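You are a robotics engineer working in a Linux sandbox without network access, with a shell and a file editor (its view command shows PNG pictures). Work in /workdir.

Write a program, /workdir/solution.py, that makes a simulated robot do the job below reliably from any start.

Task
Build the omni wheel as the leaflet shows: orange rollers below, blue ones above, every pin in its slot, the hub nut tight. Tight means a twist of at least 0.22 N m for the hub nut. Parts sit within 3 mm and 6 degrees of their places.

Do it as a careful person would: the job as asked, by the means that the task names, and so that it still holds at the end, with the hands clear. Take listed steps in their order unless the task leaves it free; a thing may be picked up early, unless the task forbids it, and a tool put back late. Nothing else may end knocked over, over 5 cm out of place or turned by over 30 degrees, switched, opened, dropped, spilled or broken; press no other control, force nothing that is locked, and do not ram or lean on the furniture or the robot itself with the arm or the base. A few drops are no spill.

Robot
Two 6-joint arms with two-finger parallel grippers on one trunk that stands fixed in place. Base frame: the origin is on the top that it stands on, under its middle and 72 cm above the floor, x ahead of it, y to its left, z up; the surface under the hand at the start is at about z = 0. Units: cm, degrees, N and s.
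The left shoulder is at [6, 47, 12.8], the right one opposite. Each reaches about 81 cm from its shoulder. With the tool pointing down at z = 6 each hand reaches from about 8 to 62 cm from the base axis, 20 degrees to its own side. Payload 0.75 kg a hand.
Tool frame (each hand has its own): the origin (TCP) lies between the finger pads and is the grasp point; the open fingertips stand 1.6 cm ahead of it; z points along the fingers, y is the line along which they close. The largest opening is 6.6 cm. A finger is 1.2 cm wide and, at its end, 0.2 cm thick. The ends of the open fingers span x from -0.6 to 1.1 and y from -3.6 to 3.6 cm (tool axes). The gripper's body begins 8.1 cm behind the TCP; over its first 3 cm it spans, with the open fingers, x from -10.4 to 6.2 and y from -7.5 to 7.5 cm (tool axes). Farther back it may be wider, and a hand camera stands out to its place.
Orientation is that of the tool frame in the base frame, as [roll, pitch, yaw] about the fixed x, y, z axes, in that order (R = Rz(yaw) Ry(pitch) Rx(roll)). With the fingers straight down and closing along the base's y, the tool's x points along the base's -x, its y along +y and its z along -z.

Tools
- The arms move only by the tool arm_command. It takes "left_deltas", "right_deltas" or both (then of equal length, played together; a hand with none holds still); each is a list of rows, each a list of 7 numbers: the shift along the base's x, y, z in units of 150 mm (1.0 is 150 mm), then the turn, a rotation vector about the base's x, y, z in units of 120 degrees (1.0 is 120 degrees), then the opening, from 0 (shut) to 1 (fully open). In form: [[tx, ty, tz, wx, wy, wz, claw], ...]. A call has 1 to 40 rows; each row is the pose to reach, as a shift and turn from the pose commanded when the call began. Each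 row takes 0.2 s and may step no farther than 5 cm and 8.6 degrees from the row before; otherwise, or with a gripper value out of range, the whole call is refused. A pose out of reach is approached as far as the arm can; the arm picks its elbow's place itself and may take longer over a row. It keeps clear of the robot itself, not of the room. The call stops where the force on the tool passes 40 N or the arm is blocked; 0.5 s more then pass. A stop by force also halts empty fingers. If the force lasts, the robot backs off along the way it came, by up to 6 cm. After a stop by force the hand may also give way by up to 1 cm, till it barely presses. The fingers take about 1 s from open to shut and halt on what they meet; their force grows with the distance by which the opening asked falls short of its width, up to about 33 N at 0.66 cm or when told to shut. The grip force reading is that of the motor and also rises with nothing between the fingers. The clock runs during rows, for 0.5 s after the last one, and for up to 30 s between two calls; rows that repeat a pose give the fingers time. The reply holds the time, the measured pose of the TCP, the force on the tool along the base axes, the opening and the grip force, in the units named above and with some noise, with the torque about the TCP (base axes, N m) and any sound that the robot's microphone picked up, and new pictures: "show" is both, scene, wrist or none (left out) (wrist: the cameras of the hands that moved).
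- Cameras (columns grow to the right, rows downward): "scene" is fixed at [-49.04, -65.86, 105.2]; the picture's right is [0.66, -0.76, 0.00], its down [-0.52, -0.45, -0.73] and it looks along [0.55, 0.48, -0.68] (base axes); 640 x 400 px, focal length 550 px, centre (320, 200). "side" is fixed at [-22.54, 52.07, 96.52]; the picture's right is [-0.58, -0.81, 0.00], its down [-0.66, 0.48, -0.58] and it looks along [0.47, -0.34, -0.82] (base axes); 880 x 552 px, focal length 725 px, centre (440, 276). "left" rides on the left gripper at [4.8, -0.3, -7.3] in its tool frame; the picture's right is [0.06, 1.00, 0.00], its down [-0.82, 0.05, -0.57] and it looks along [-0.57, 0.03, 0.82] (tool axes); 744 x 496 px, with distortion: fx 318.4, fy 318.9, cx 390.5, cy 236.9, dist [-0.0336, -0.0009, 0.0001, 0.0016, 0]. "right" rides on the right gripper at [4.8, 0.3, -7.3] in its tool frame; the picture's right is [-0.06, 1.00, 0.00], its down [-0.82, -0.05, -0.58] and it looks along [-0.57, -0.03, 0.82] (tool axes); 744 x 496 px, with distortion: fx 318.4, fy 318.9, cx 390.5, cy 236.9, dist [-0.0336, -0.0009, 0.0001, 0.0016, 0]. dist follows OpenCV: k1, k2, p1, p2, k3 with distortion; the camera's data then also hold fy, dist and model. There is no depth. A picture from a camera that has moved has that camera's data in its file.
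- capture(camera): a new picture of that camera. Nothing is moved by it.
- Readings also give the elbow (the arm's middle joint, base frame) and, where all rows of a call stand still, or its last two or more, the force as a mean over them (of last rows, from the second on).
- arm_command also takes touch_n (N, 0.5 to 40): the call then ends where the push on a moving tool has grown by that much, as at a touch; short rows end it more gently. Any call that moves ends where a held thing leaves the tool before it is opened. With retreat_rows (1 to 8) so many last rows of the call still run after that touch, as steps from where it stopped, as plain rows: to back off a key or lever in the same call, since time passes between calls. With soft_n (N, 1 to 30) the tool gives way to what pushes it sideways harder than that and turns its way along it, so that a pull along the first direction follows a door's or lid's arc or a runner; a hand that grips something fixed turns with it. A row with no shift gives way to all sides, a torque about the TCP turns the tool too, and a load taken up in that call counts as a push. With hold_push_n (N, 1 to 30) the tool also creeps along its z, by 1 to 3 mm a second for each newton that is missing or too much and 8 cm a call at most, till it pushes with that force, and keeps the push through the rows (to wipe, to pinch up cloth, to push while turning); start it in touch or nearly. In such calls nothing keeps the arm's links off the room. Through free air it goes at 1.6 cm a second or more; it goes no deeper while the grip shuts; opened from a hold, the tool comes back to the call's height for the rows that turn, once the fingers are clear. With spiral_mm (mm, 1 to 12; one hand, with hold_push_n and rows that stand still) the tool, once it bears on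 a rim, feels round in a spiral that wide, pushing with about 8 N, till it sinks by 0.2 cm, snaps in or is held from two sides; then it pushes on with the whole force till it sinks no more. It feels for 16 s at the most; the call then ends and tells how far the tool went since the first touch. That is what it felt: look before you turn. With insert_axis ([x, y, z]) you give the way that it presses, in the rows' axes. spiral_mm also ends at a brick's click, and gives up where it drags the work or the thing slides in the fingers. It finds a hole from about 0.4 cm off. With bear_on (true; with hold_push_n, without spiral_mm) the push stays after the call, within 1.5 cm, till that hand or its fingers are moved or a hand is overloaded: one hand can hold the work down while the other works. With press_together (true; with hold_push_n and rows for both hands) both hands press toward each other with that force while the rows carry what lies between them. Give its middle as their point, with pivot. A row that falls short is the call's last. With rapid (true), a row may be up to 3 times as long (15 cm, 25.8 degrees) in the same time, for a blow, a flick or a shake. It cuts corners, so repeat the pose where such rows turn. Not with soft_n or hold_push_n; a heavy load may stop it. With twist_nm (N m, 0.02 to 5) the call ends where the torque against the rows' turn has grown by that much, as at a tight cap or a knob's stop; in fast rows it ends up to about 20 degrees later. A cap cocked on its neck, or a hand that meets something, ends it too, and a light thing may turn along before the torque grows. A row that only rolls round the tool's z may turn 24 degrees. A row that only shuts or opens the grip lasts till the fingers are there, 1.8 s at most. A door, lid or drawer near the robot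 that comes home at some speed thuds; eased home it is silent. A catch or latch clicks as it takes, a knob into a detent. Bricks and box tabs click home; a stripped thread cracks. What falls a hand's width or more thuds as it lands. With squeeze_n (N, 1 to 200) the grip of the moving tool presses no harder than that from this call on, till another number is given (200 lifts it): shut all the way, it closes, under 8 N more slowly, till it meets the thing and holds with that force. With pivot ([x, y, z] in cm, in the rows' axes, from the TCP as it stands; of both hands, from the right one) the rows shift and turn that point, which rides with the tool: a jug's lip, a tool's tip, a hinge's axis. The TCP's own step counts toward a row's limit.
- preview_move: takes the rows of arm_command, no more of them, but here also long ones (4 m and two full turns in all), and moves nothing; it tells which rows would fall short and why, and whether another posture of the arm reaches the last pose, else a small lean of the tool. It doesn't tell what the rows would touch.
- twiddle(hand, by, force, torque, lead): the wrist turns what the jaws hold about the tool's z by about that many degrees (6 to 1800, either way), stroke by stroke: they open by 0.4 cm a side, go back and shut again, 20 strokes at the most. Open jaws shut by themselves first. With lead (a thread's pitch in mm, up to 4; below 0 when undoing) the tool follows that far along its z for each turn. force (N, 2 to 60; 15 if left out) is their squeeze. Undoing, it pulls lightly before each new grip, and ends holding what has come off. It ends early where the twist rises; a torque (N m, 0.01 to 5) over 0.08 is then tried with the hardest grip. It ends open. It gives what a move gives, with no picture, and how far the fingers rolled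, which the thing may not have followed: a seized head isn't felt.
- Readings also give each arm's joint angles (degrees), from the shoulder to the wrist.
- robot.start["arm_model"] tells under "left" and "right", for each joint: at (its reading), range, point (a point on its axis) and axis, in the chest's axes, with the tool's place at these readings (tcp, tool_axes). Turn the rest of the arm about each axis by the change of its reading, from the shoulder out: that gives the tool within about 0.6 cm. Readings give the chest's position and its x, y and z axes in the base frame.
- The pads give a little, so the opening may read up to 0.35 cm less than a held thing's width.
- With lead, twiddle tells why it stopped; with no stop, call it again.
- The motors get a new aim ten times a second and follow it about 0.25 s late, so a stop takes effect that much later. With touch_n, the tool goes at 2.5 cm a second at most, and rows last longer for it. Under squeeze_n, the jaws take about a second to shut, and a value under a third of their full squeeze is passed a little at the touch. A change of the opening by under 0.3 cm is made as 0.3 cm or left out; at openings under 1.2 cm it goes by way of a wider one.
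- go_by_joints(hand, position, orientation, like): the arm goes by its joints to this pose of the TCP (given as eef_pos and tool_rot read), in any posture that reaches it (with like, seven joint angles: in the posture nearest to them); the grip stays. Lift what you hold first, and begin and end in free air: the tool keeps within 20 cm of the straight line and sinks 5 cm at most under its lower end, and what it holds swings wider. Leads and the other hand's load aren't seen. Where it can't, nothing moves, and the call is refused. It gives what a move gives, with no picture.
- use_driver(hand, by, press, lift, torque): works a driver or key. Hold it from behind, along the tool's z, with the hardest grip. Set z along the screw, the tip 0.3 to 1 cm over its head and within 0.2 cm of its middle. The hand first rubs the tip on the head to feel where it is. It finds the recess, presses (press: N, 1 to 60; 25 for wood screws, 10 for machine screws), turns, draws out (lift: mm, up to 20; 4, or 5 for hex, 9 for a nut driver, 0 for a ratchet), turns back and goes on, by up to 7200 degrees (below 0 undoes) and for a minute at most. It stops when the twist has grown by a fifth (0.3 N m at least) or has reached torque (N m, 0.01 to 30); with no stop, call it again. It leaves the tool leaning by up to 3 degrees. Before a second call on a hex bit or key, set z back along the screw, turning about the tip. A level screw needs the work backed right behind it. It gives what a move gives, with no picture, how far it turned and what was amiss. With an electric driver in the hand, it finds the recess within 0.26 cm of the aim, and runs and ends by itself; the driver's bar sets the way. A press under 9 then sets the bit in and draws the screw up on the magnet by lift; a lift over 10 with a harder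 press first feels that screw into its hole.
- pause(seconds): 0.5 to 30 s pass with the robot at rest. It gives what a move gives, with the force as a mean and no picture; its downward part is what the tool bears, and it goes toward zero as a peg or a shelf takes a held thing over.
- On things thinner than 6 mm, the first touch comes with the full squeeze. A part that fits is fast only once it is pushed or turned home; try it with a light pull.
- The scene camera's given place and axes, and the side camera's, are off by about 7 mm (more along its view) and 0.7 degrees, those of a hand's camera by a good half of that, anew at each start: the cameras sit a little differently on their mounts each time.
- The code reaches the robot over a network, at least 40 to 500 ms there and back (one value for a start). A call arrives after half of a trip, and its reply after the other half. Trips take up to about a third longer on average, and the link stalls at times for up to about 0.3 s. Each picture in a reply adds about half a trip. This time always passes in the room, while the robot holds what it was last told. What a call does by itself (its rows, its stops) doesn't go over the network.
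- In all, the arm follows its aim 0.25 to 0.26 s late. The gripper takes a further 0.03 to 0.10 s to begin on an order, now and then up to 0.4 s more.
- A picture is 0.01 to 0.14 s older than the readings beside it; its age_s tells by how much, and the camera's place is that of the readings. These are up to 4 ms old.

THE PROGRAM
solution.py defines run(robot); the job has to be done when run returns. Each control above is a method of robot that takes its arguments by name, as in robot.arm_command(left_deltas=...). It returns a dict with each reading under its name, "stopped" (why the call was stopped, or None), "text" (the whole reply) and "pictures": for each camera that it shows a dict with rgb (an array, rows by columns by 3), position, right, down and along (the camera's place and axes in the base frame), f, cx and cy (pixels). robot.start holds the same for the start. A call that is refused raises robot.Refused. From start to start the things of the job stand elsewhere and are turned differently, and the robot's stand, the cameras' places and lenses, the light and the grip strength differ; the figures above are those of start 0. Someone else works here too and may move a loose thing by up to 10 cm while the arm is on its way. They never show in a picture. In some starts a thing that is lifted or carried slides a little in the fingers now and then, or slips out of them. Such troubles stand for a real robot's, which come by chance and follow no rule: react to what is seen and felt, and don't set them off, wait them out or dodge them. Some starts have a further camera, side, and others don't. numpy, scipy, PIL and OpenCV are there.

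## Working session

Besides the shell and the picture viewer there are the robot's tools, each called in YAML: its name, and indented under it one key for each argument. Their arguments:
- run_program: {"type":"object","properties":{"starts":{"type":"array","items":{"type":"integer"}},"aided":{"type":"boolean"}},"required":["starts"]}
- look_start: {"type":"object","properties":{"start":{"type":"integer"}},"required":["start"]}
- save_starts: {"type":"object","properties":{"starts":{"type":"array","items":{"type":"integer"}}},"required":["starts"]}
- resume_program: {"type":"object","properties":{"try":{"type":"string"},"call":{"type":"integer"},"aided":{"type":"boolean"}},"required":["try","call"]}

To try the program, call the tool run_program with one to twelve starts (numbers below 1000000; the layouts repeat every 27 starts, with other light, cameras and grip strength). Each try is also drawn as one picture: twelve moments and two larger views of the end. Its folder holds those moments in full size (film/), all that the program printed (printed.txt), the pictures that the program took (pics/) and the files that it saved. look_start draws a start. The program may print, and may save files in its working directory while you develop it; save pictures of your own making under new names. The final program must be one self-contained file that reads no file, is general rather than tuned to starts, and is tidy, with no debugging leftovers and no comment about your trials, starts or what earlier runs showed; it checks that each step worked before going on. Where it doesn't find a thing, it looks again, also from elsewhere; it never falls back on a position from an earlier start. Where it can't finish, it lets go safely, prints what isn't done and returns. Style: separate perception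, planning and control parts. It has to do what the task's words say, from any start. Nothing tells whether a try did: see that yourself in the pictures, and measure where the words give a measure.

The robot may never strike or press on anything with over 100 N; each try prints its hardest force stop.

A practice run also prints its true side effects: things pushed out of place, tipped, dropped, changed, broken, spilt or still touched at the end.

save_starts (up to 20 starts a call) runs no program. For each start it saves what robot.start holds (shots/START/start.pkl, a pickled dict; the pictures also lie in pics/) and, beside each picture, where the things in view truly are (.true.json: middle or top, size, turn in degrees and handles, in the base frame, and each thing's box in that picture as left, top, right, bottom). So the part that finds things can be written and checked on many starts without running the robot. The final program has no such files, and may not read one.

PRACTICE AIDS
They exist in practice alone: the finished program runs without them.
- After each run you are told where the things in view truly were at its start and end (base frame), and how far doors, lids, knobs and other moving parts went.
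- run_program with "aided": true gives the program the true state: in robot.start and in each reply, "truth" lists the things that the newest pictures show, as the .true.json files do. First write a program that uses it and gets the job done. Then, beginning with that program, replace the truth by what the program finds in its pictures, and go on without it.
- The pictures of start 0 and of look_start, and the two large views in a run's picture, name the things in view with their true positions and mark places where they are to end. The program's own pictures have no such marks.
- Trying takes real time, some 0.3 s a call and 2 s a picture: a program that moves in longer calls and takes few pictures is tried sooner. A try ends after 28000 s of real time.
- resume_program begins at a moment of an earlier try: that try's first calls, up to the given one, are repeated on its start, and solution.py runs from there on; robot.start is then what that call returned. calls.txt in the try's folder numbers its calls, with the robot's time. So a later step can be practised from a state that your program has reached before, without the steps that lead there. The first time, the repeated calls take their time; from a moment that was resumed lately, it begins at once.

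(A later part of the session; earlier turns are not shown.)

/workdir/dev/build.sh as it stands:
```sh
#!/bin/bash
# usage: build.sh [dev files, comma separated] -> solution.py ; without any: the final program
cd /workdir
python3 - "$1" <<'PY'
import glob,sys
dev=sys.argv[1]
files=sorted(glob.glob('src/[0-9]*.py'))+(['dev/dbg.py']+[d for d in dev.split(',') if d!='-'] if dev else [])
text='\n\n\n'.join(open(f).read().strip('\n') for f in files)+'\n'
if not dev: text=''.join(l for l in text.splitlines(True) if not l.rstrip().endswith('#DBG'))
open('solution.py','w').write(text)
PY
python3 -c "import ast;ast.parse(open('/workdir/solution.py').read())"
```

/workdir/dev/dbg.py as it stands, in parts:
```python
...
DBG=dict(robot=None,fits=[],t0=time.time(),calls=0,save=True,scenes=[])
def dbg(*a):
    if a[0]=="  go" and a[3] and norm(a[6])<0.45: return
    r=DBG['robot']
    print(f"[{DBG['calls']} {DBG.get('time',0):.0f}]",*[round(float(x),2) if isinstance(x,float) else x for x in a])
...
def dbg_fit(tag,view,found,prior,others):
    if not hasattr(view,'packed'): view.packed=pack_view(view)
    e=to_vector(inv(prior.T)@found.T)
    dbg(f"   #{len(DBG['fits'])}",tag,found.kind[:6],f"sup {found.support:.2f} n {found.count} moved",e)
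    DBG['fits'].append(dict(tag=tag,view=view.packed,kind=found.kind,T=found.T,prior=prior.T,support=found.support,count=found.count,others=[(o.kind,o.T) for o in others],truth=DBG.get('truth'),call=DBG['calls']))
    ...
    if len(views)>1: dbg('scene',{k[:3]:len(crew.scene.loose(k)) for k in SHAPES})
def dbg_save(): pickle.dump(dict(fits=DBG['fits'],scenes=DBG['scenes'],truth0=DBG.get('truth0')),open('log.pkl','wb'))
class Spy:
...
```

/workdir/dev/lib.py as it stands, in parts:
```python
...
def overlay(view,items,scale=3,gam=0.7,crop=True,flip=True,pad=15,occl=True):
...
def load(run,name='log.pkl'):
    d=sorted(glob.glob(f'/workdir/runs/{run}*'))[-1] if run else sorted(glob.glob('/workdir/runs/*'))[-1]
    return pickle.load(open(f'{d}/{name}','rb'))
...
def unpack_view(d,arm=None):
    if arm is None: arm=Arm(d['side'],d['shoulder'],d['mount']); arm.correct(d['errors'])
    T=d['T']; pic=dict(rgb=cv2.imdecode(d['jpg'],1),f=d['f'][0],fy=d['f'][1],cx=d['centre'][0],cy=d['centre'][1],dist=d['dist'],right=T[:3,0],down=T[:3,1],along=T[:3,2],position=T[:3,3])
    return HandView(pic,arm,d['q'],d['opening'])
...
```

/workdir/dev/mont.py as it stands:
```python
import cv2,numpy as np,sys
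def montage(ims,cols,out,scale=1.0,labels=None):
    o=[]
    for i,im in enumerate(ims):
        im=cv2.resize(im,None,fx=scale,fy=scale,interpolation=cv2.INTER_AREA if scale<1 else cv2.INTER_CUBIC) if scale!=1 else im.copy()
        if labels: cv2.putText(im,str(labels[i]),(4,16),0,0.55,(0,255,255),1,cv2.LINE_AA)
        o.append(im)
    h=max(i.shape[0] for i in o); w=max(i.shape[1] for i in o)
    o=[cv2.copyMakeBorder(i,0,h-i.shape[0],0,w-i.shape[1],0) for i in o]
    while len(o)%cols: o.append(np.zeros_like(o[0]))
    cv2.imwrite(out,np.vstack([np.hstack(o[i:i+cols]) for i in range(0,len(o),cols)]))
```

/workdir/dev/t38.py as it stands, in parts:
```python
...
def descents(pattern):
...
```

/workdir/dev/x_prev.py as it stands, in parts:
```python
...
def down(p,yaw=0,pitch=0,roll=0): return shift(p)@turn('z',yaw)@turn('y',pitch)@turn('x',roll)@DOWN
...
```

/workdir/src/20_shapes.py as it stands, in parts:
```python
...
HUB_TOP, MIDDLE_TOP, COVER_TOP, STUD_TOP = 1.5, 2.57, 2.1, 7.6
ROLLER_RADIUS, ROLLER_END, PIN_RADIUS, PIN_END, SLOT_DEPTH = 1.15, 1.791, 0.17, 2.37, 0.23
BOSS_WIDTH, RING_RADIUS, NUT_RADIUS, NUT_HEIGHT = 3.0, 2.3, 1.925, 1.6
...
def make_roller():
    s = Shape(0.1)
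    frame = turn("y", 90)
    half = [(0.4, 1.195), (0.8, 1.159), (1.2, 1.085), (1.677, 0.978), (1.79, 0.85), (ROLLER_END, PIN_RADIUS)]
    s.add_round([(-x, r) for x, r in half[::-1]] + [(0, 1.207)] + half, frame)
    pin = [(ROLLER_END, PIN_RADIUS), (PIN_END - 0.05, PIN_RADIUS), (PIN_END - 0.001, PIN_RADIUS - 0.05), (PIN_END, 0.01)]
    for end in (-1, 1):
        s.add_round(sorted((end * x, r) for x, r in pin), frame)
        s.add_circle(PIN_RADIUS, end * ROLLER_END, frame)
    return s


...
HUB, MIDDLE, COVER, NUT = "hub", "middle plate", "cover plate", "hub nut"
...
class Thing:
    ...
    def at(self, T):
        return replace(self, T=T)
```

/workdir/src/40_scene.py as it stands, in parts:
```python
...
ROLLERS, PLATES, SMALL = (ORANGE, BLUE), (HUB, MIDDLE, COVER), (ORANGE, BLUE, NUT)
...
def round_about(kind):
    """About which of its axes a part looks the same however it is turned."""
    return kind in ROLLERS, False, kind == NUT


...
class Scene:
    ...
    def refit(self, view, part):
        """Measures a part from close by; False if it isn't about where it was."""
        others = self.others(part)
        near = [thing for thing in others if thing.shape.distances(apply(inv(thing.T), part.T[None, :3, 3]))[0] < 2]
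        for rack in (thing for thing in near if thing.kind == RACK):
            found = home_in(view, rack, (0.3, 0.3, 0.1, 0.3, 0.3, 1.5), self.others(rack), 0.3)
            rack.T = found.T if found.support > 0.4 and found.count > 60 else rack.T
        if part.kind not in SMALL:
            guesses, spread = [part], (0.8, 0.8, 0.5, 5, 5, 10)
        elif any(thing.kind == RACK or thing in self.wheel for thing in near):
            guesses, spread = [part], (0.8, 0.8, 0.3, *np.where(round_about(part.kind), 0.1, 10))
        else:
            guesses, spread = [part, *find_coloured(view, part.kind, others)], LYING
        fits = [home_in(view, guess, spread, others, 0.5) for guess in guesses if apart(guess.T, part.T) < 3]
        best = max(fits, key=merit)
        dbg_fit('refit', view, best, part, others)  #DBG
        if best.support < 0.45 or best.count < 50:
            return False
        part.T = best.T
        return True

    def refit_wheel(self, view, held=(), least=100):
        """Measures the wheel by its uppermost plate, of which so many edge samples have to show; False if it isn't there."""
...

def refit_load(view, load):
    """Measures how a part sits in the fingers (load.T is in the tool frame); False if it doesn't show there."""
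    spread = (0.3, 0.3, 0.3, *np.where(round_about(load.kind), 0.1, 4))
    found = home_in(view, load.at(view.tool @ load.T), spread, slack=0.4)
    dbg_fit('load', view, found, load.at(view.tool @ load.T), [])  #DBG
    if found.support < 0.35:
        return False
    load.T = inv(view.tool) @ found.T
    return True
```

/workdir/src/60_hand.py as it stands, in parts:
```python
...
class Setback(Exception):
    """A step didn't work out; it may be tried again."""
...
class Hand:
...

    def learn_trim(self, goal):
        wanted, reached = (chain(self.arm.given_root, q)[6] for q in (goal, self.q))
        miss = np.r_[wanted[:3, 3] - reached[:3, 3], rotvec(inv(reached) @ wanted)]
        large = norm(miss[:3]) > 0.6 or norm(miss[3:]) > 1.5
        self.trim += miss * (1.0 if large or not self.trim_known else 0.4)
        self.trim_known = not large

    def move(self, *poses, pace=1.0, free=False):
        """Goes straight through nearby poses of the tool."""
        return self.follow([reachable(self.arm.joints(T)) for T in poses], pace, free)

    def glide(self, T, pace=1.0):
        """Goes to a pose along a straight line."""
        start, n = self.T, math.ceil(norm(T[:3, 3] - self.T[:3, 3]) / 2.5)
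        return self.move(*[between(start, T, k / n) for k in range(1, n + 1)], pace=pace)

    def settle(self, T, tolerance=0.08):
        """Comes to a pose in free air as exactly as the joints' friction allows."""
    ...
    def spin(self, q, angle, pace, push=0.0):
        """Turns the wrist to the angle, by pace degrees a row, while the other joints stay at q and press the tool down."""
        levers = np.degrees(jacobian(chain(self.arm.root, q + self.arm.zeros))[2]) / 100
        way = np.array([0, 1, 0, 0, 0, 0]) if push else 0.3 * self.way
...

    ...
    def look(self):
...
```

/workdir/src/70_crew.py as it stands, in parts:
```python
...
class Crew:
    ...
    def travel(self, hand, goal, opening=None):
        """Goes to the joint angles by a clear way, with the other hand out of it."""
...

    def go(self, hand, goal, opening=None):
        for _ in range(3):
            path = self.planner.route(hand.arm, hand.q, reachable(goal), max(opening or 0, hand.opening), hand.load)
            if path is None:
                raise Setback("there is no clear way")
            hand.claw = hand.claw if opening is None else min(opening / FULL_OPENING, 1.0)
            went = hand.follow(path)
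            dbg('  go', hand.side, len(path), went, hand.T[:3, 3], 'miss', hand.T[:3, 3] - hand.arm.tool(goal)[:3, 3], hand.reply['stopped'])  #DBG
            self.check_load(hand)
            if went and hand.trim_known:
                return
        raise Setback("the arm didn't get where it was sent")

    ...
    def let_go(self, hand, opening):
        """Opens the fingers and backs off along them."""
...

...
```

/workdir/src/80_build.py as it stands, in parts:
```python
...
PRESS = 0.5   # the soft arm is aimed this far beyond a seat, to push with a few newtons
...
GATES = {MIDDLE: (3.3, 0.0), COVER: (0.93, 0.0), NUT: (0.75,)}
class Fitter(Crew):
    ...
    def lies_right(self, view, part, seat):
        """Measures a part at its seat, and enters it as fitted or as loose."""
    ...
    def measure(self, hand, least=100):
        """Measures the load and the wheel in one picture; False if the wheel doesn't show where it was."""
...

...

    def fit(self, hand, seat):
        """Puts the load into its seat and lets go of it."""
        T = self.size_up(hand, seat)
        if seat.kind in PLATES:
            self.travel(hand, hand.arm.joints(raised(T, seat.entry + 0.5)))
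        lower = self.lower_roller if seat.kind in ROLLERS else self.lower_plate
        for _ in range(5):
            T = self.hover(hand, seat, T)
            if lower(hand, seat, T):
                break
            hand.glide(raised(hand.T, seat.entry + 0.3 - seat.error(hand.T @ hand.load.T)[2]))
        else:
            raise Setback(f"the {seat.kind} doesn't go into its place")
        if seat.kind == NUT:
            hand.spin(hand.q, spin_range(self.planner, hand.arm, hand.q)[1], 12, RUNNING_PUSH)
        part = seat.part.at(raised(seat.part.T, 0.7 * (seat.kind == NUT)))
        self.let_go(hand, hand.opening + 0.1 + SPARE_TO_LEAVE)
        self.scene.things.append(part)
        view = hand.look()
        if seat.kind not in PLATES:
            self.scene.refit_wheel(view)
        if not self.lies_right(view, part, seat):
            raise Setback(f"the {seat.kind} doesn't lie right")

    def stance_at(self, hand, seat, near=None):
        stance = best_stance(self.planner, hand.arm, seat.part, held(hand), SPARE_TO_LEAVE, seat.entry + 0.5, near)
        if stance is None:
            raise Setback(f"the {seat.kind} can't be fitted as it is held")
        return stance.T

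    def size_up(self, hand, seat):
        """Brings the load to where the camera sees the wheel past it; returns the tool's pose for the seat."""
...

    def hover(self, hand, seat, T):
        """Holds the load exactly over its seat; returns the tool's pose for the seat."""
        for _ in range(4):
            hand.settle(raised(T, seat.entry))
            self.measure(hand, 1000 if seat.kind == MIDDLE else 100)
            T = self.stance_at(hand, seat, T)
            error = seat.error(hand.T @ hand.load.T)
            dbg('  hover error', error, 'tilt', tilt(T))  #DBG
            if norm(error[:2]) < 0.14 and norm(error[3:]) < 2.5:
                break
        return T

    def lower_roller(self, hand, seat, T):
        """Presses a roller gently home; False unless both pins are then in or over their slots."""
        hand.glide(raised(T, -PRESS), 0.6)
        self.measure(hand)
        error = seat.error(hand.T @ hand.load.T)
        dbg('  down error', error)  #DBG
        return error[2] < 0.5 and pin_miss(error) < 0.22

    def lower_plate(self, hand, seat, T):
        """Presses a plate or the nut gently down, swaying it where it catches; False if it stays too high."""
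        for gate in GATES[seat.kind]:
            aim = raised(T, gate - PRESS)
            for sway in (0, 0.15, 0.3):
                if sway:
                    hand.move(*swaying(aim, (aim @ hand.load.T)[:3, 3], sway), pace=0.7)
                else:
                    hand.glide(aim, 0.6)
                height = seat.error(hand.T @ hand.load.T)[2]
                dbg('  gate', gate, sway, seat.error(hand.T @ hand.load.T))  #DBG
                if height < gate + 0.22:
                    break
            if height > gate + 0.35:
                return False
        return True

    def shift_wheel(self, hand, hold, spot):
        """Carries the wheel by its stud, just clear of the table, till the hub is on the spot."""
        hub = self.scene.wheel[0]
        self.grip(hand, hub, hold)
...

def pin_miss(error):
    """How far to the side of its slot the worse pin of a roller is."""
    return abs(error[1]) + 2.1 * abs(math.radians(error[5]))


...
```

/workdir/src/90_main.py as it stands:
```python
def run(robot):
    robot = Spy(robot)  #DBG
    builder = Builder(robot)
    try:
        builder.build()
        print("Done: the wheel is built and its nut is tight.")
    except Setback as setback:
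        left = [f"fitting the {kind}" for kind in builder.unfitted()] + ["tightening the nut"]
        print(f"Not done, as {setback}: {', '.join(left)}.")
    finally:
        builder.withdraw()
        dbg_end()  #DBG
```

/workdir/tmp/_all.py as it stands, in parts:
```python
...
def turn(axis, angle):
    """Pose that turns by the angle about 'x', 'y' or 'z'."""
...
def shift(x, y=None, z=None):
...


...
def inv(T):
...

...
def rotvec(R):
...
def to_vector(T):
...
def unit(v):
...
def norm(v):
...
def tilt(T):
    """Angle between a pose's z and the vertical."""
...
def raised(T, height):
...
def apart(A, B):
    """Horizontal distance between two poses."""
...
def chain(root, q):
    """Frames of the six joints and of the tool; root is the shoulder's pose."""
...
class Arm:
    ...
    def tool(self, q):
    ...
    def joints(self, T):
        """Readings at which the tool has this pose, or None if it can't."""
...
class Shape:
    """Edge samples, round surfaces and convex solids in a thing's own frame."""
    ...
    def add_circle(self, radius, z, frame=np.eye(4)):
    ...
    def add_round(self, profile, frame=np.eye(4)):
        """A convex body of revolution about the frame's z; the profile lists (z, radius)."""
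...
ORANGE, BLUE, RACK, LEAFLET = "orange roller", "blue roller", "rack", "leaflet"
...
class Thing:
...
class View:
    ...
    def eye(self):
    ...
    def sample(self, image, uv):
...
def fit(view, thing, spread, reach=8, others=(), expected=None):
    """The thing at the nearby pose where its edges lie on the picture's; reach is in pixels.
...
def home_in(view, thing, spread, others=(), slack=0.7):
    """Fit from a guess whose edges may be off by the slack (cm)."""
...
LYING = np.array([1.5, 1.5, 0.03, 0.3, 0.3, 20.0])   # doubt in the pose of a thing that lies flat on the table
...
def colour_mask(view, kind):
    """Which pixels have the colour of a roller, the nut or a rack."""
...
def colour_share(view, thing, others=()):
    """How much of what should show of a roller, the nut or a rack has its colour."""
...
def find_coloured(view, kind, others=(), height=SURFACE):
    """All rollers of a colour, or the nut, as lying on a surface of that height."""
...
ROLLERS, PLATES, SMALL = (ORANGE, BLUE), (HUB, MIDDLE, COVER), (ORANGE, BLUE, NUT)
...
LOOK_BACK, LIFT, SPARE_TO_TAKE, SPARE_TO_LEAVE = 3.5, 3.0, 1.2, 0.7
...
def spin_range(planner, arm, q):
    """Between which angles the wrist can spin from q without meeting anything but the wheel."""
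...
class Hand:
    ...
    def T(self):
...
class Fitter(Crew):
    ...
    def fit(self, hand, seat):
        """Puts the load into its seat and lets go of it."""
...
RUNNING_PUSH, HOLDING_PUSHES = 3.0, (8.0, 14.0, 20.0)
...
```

```bash
cd /workdir && cat > dev/t39.py <<'EOF'
from lib import *
import random
random.seed(0)
def roller(p):
    r0,r1,r2,r3,x3,r4,x4,pe,pr=p
    s=Shape(0.1); frame=turn('y',90)
    half=[(0.4,r0-0.012),(0.8,r1),(1.2,r2),(x3,r3),(x4-0.001,r4),(x4,pr)]
    s.add_round([(-x,r) for x,r in half[::-1]]+[(0,r0)]+half,frame)
    pin=[(x4,pr),(pe-0.05,pr),(pe-0.001,pr-0.05),(pe,0.01)]
    for end in (-1,1):
        s.add_round(sorted((end*x,r) for x,r in pin),frame); s.add_circle(pr,end*x4,frame)
    return s
P0=np.array([1.207,1.159,1.085,0.978,1.677,0.85,1.791,2.37,0.17])
items=[]
for d in sorted(glob.glob('/workdir/runs/020*')):
    L=pickle.load(open(d+'/log.pkl','rb')); F=[f for f in L['fits'] if f['kind'] in ROLLERS and f['support']>0.6]
    for tag,n in (('load',10),('refit',10)):
        G=[f for f in F if f['tag']==tag and norm(f['T'][:3,3]-f['view']['T'][:3,3])<16]
        for f in random.sample(G,min(n,len(G))):
            v=unpack_view(f['view']); items.append([v,f['T'],[Thing(k,T) for k,T in f['others'] if apart(T,f['T'])<12],tag,f['T']])
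print(len(items))
def evaluate(p,update=False):
    s=roller(p); out=[]
    for it in items:
        t=fit(it[0],Thing(ORANGE,it[1],s),(0.4,0.4,0.4,0.1,4,4),5,it[2]); out.append(t.support)
        if update: it[1]=t.T
    return np.mean(out)
p=P0.copy(); p[7]=2.4; best=evaluate(p,True); print('old',evaluate(P0),'start',best)
for step in (0.03,0.02,0.01):
  for k in (0,1,2,3,4,5,6,8,'all'):
    d=np.eye(9)[k]*step if k!='all' else np.r_[1,1,1,1,0,1,0,0,0]*step
    for sg in (-1,1):
        moved=False
        while (q:=p+sg*d)[4]<q[6]-0.02 and (s:=evaluate(q))>best+2e-4: p,best,moved=q,s,True
        if moved: break
  best=evaluate(p,True); print(np.round(p,3).tolist(),best,flush=True)
for tag in ('load','refit'):
    D=np.array([np.r_[(it[0].tool[:3,:3].T@(it[1][:3,3]-it[4][:3,3]))] for it in items if it[3]==tag]); print(tag,'change in tool axes',D.mean(0),D.std(0))
print('lying z',np.array([it[1][2,3] for it in items if it[3]=='refit']))
EOF
cd dev && time python3 t39.py
```

```text
80
old 0.8114163443541897 start 0.8117452019763363
[1.207, 1.159, 1.085, 0.978, 1.707, 0.88, 1.791, 2.4, 0.2] 0.8212501788890478
[1.207, 1.159, 1.085, 0.958, 1.727, 0.86, 1.791, 2.4, 0.2] 0.8251718355716946
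[1.207, 1.159, 1.095, 0.958, 1.717, 0.86, 1.791, 2.4, 0.2] 0.826937118761635
load change in tool axes [-0.02 -0.    0.04] [0.01 0.   0.02]
refit change in tool axes [-0.03 -0.    0.09] [0.05 0.01 0.13]
lying z [4.16 1.33 0.89 0.87 1.35 1.33 4.14 1.08 1.57 0.97 1.17 0.94 1.58 1.04 4.2  1.04 1.06 1.05 4.1  1.06 0.72 1.57 0.87 0.85 1.6  4.13 0.9  4.21 1.05 0.79 1.07 4.   1.49 4.06 1.48 0.98 1.27 1.01 1.03
 0.94]
real	0m50.617s
user	0m50.427s
sys	0m0.360s
```

```bash
cd /workdir && cat > dev/t40.py <<'EOF'
from t38 import *
rows=list(descents(sys.argv[1])); A=[];B=[]
for r in rows:
    H,F=r[8],r[9]; q=F[0]['view']['q']; t0,t1=H[0]['view']['tool'],F[0]['view']['tool']
    out=unit((t1[:3,3]-F[0]['view']['shoulder'])*(1,1,0)); d=t1[:3,3]-t0[:3,3]
    dl=F[0]['T'][:3,3]-H[0]['T'][:3,3]; dw=F[1]['T'][:3,3]-H[1]['T'][:3,3]
    ok=r[7][2]<0.5
    if not ok: print(r[0][4:],r[1],r[2][0],'spin %.0f'%q[5],'q',q[1:5].round(),'fk out %.2f load out %.2f wheel out %.2f'%(d@out,dl@out,dw@out),'dq',q-H[0]['view']['q'])
    else: A.append((q[5],d@out,dl@out,dw@out,q[2]))
A=np.array(A); print('ok: spins',np.sort(A[:,0]).round()); print(A[:,1:4].mean(0),A[:,1:4].std(0)); print('bend',np.sort(A[:,4]).round())
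EOF
cd dev && python3 t40.py '020*'
```

```text
start12 54 l spin 30 q [47. 54.  7. 68.] fk out 0.02 load out 0.02 wheel out 0.02 dq [ 0.09 -0.4   2.    0.2  -2.4  -0.3 ]
start12 66 l spin 29 q [55. 39. 10. 81.] fk out 0.33 load out 0.34 wheel out 0.04 dq [-0.32  1.17 -1.21  0.9  -0.1  -0.9 ]
start12 148 r spin 84 q [29. 87. -2. 56.] fk out 0.13 load out 0.13 wheel out -0.00 dq [ 0.42  0.52  1.31 -1.09 -2.8   1.6 ]
start12 247 r spin -60 q [29. 82. -4. 62.] fk out 0.24 load out 0.24 wheel out -0.02 dq [-0.12  0.47  1.83  0.23 -3.66  0.3 ]
start12 271 r spin 4 q [ 46.  51. -10.  84.] fk out 0.18 load out 0.22 wheel out 0.00 dq [ 0.11 -1.48  4.41 -0.5  -5.   -0.1 ]
start21 44 l spin 55 q [35. 77.  2. 59.] fk out 0.19 load out 0.21 wheel out 0.01 dq [ 0.48 -0.21  2.4  -1.01 -4.2  -0.6 ]
start21 91 l spin 16 q [ 44.  61. -16.  65.] fk out 0.18 load out 0.21 wheel out -0.03 dq [ 0.16 -0.19  1.9  -1.01 -2.91  1.4 ]
start21 98 l spin 17 q [ 45.  59. -16.  66.] fk out 0.30 load out 0.32 wheel out -0.00 dq [ 0.14  0.14  1.53 -0.78 -2.89  0.7 ]
start21 111 l spin 19 q [ 46.  56. -16.  68.] fk out 0.23 load out 0.24 wheel out 0.04 dq [ 0.    1.1   0.09  0.   -1.31  0.4 ]
start21 117 l spin 20 q [ 47.  55. -16.  69.] fk out 0.28 load out 0.30 wheel out 0.07 dq [ 0.19  0.7   0.49 -0.71 -1.71  1.9 ]
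start21 126 l spin 22 q [ 48.  53. -16.  71.] fk out 0.10 load out 0.12 wheel out -0.02 dq [ 0.17 -0.23  1.98 -0.78 -2.61  1.1 ]
start21 151 l spin -1 q [52. 45.  9. 83.] fk out 0.15 load out 0.18 wheel out 0.01 dq [-0.1  -1.36  4.21  0.5  -4.51 -0.4 ]
start21 269 r spin -4 q [27. 85. -9. 62.] fk out 0.16 load out 0.17 wheel out 0.00 dq [ 0.01  0.19  1.81 -0.3  -3.29  0.2 ]
start21 279 r spin -3 q [30. 80. -9. 68.] fk out 0.05 load out 0.09 wheel out -0.02 dq [ 0.09  0.01  2.01 -0.5  -3.09  0.2 ]
start21 293 r spin -3 q [35. 72. -9. 78.] fk out -0.04 load out -0.05 wheel out 0.02 dq [ 0.    0.41  1.24 -0.2  -1.77  0.3 ]
start21 301 r spin 0 q [ 40.  65. -14.  86.] fk out 0.06 load out -0.02 wheel out 0.03 dq [ 0.2  -0.09  2.   -0.7  -2.7   0.6 ]
start21 313 r spin 1 q [ 40.  64. -15.  87.] fk out 0.05 load out 0.04 wheel out 0.08 dq [ 0.37  0.12  1.4  -0.81 -1.91  0.4 ]
ok: spins [-146. -137. -133. -133. -121. -119.  -93.  -77.  -71.  -69.  -58.  -55.  -47.  -46.  -38.  -35.  -27.  -24.  -18.  -17.  -12.  -11.  -11.  -10.   -9.   -9.   -3.   -1.    2.    4.    7.   10.   11.
   15.   16.   24.   29.   32.   35.   42.   45.   50.   51.   75.   88.  102.  126.  150.]
[0.1  0.1  0.02] [0.07 0.07 0.04]
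bend [ 37.  40.  41.  43.  48.  51.  53.  53.  54.  55.  56.  56.  57.  58.  60.  60.  60.  61.  62.  64.  65.  66.  71.  74.  74.  77.  78.  79.  80.  81.  81.  81.  83.  83.  84.  85.  86.  88.  92.
  94.  96.  96.  98.  99. 101. 102. 105. 110.]
```

```bash
cd /workdir/dev && python3 -c "
from lib import *
L=load('020_start12'); f=L['fits'][21]; v=unpack_view(f['view']); t=Thing(f['kind'],f['T']); p=Thing(f['kind'],f['prior'])
print(colour_share(v,t),colour_share(v,p),[ (x.support,x.T[:3,3]) for x in find_coloured(v,ORANGE)])
m=colour_mask(v,ORANGE)
montage([overlay(v,[t,p],3,gam=1,occl=False,pad=40),cv2.cvtColor(m*255,8)[::-1,::-1].copy()],2,'/workdir/tmp/a.png')
"
```

```text
1.0 0.9666666666666667 []
```

View /workdir/tmp/a.png

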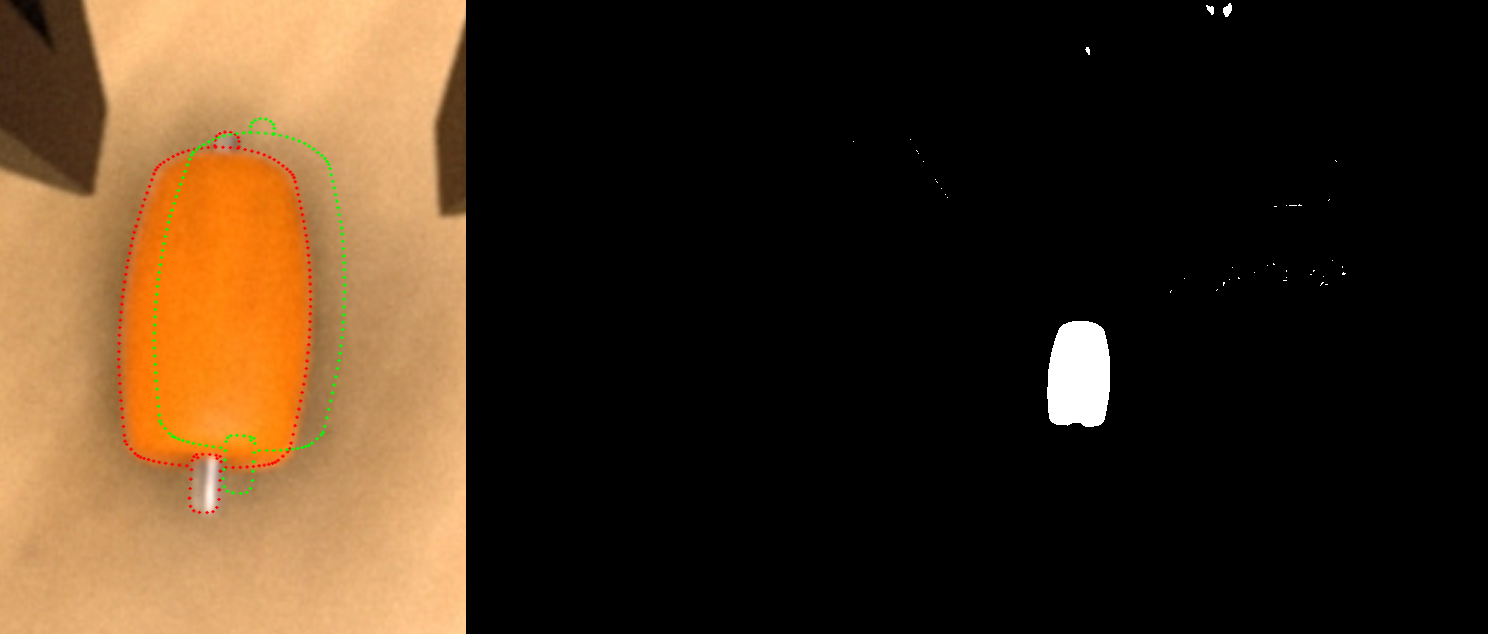

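```bash
cd /workdir && cat > dev/ed.py <<'EOF'
def sub(p,a,b):
    p='/workdir/'+p; s=open(p).read(); assert s.count(a)==1,(p,a,s.count(a)); open(p,'w').write(s.replace(a,b))
def between(p,a,b,new):
    p='/workdir/'+p; s=open(p).read(); i=s.index(a); j=s.index(b,i) if b else len(s); open(p,'w').write(s[:i]+new+s[j:])
EOF
python3 - <<'EOF'
import sys; sys.path.insert(0,'/workdir/dev')
from ed import *
sub('src/20_shapes.py',"1.15, 1.791, 0.17, 2.37, 0.23","1.15, 1.79, 0.2, 2.4, 0.23")
sub('src/20_shapes.py',"(1.2, 1.085), (1.677, 0.978), (1.79, 0.85), (ROLLER_END","(1.2, 1.09), (1.715, 0.96), (ROLLER_END - 0.001, 0.86), (ROLLER_END")
sub('src/40_scene.py',"guesses, spread = [part, *find_coloured(view, part.kind, others)], LYING","guesses, spread = [part, *find_coloured(view, part.kind, others)], LYING * (1, 1, 4, 1, 1, 1)")
between('src/40_scene.py','def refit_load',None,'''def refit_load(view, load):
    """Measures how a part sits in the fingers (load.T is in the tool frame); False if it doesn't show there."""
    spread = (0.3, 0.3, 0.3, *np.where(round_about(load.kind), 0.1, 4))
    found = home_in(view, load.at(view.tool @ load.T), spread, slack=0.4)
    if found.support < 0.55:
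        for x, z, pitch in itertools.product((-0.7, 0, 0.7), (0, 0.6), (-12, 0, 12)):
            slid = shift(x, 0, z + 1) @ turn("y", pitch) @ shift(0, 0, -1) @ load.T
            found = max(found, home_in(view, load.at(view.tool @ slid), spread, slack=0.4), key=merit)
    dbg_fit('load', view, found, load.at(view.tool @ load.T), [])  #DBG
    if found.support < 0.4:
        return False
    load.T = inv(view.tool) @ found.T
    return True
''')
between('src/60_hand.py','    def learn_trim','    def move','''    def learn_trim(self, goal):
        wanted, reached = (chain(self.arm.given_root, q)[6] for q in (goal, self.q))
        miss = np.r_[wanted[:3, 3] - reached[:3, 3], rotvec(inv(reached) @ wanted)]
        DBG.setdefault('moves', []).append((self.side, DBG['calls'], goal, self.q, self.way, self.trim.copy(), self.trim_known))  #DBG
        self.trim += miss * (0.45 if self.trim_known else 1.0)
        self.trim_known = True

    def misses(self, q):
        """How far the tool is from where these joint angles would have it; 2.5 degrees count as a centimetre."""
        off = to_vector(inv(self.arm.tool(q)) @ self.T)
        return max(norm(off[:3]), norm(off[3:]) / 2.5)

''')
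between('src/70_crew.py','        for _ in range(3):\n            path','            path =','        for tolerance in (0.7, 0.9, 1.3):\n')
sub('src/70_crew.py',"if went and hand.trim_known:","if went and hand.misses(goal) < tolerance:")
sub('dev/dbg.py',"dict(fits=DBG['fits'],","dict(moves=DBG.get('moves'),fits=DBG['fits'],")
sub('dev/dbg.py',"norm(a[6])<0.45","norm(a[6])<0.7")
between('src/80_build.py','    def fit(self','    def stance_at','''    def fit(self, hand, seat):
        """Puts the load into its seat and lets go of it."""
        T = self.size_up(hand, seat)
        if not (self.seat_roller if seat.kind in ROLLERS else self.seat_plate)(hand, seat, T):
            raise Setback(f"the {seat.kind} doesn't go into its place")
        part = seat.part
        if seat.kind == NUT:
            hand.spin(hand.q, spin_range(self.planner, hand.arm, hand.q)[1], 12, RUNNING_PUSH)
            part.T = raised(part.T, GATES[NUT][0])
        self.let_go(hand, hand.opening + 0.1 + SPARE_TO_LEAVE)
        self.scene.things.append(part)
        view = hand.look()
        if seat.kind not in PLATES:
            self.scene.refit_wheel(view)
        if not self.lies_right(view, part, seat):
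            raise Setback(f"the {seat.kind} doesn't lie right")

''')
between('src/80_build.py','    def hover(self','    def lower_plate','''    def hover(self, hand, seat, T):
        """Holds the load exactly over its seat; returns the tool's pose for the seat."""
        T = self.stance_at(hand, seat, T)
        for _ in range(4):
            hand.settle(raised(T, seat.entry))
            self.measure(hand, 1000 if seat.kind == MIDDLE else 100)
            T = self.stance_at(hand, seat, T)
            error = load_error(hand, seat)
            dbg('  hover error', error, 'tilt', tilt(T))  #DBG
            if norm(error[:2]) < 0.14 and norm(error[3:]) < 2.5:
                break
        return T

    @staticmethod
    def draw_out(hand, seat):
        hand.glide(raised(hand.T, max(seat.entry + 0.3 - load_error(hand, seat)[2], 0.3)))

    def seat_roller(self, hand, seat, T):
        """Presses a roller gently home; False unless both pins get into their slots.

        The arm yields away from its shoulder as it goes down, so the aim lies a little toward the shoulder,
        and then away from the wall on which an end of the roller has caught.
        """
        lead = 0.1 * unit(hand.arm.shoulder - T[:3, 3]) @ seat.part.T[:3, 0]
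        for _ in range(5):
            T = self.hover(hand, replace(seat, offset=seat.offset @ shift(lead, 0, 0)), T)
            before = load_error(hand, seat)
            hand.glide(raised(T, -PRESS), 0.6)
            self.measure(hand)
            error = load_error(hand, seat)
            dbg('  down error', error, 'lead', lead)  #DBG
            if error[2] < 0.5 and pin_miss(error) < 0.22:
                return True
            lead += 0.07 * np.clip(error[4] - before[4], -1, 1) * (error[2] > 0.6)
            self.draw_out(hand, seat)
        return False

    def seat_plate(self, hand, seat, T):
        """Lowers a plate or the nut over the hub's stud; False if it doesn't get down."""
        self.travel(hand, hand.arm.joints(raised(T, seat.entry + 0.5)))
        for _ in range(4):
            T = self.hover(hand, seat, T)
            if self.lower_plate(hand, seat, T):
                return True
            self.draw_out(hand, seat)
        return False

''')
sub('src/80_build.py','''        """Presses a plate or the nut gently down, swaying it where it catches; False if it stays too high."""''','''        """Presses gently down, swaying where the load catches; False if it stays too high."""''')
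sub('src/80_build.py','''                height = seat.error(hand.T @ hand.load.T)[2]
                dbg('  gate', gate, sway, seat.error(hand.T @ hand.load.T))''','''                height = load_error(hand, seat)[2]
                dbg('  gate', gate, sway, load_error(hand, seat))''')
sub('src/80_build.py','def pin_miss','''def load_error(hand, seat):
    return seat.error(hand.T @ hand.load.T)


def pin_miss''')
sub('src/90_main.py',"    robot = Spy(robot)  #DBG\n","    robot = Spy(robot)  #DBG\n")
EOF
dev/build.sh -
```

```text
(no output)
```

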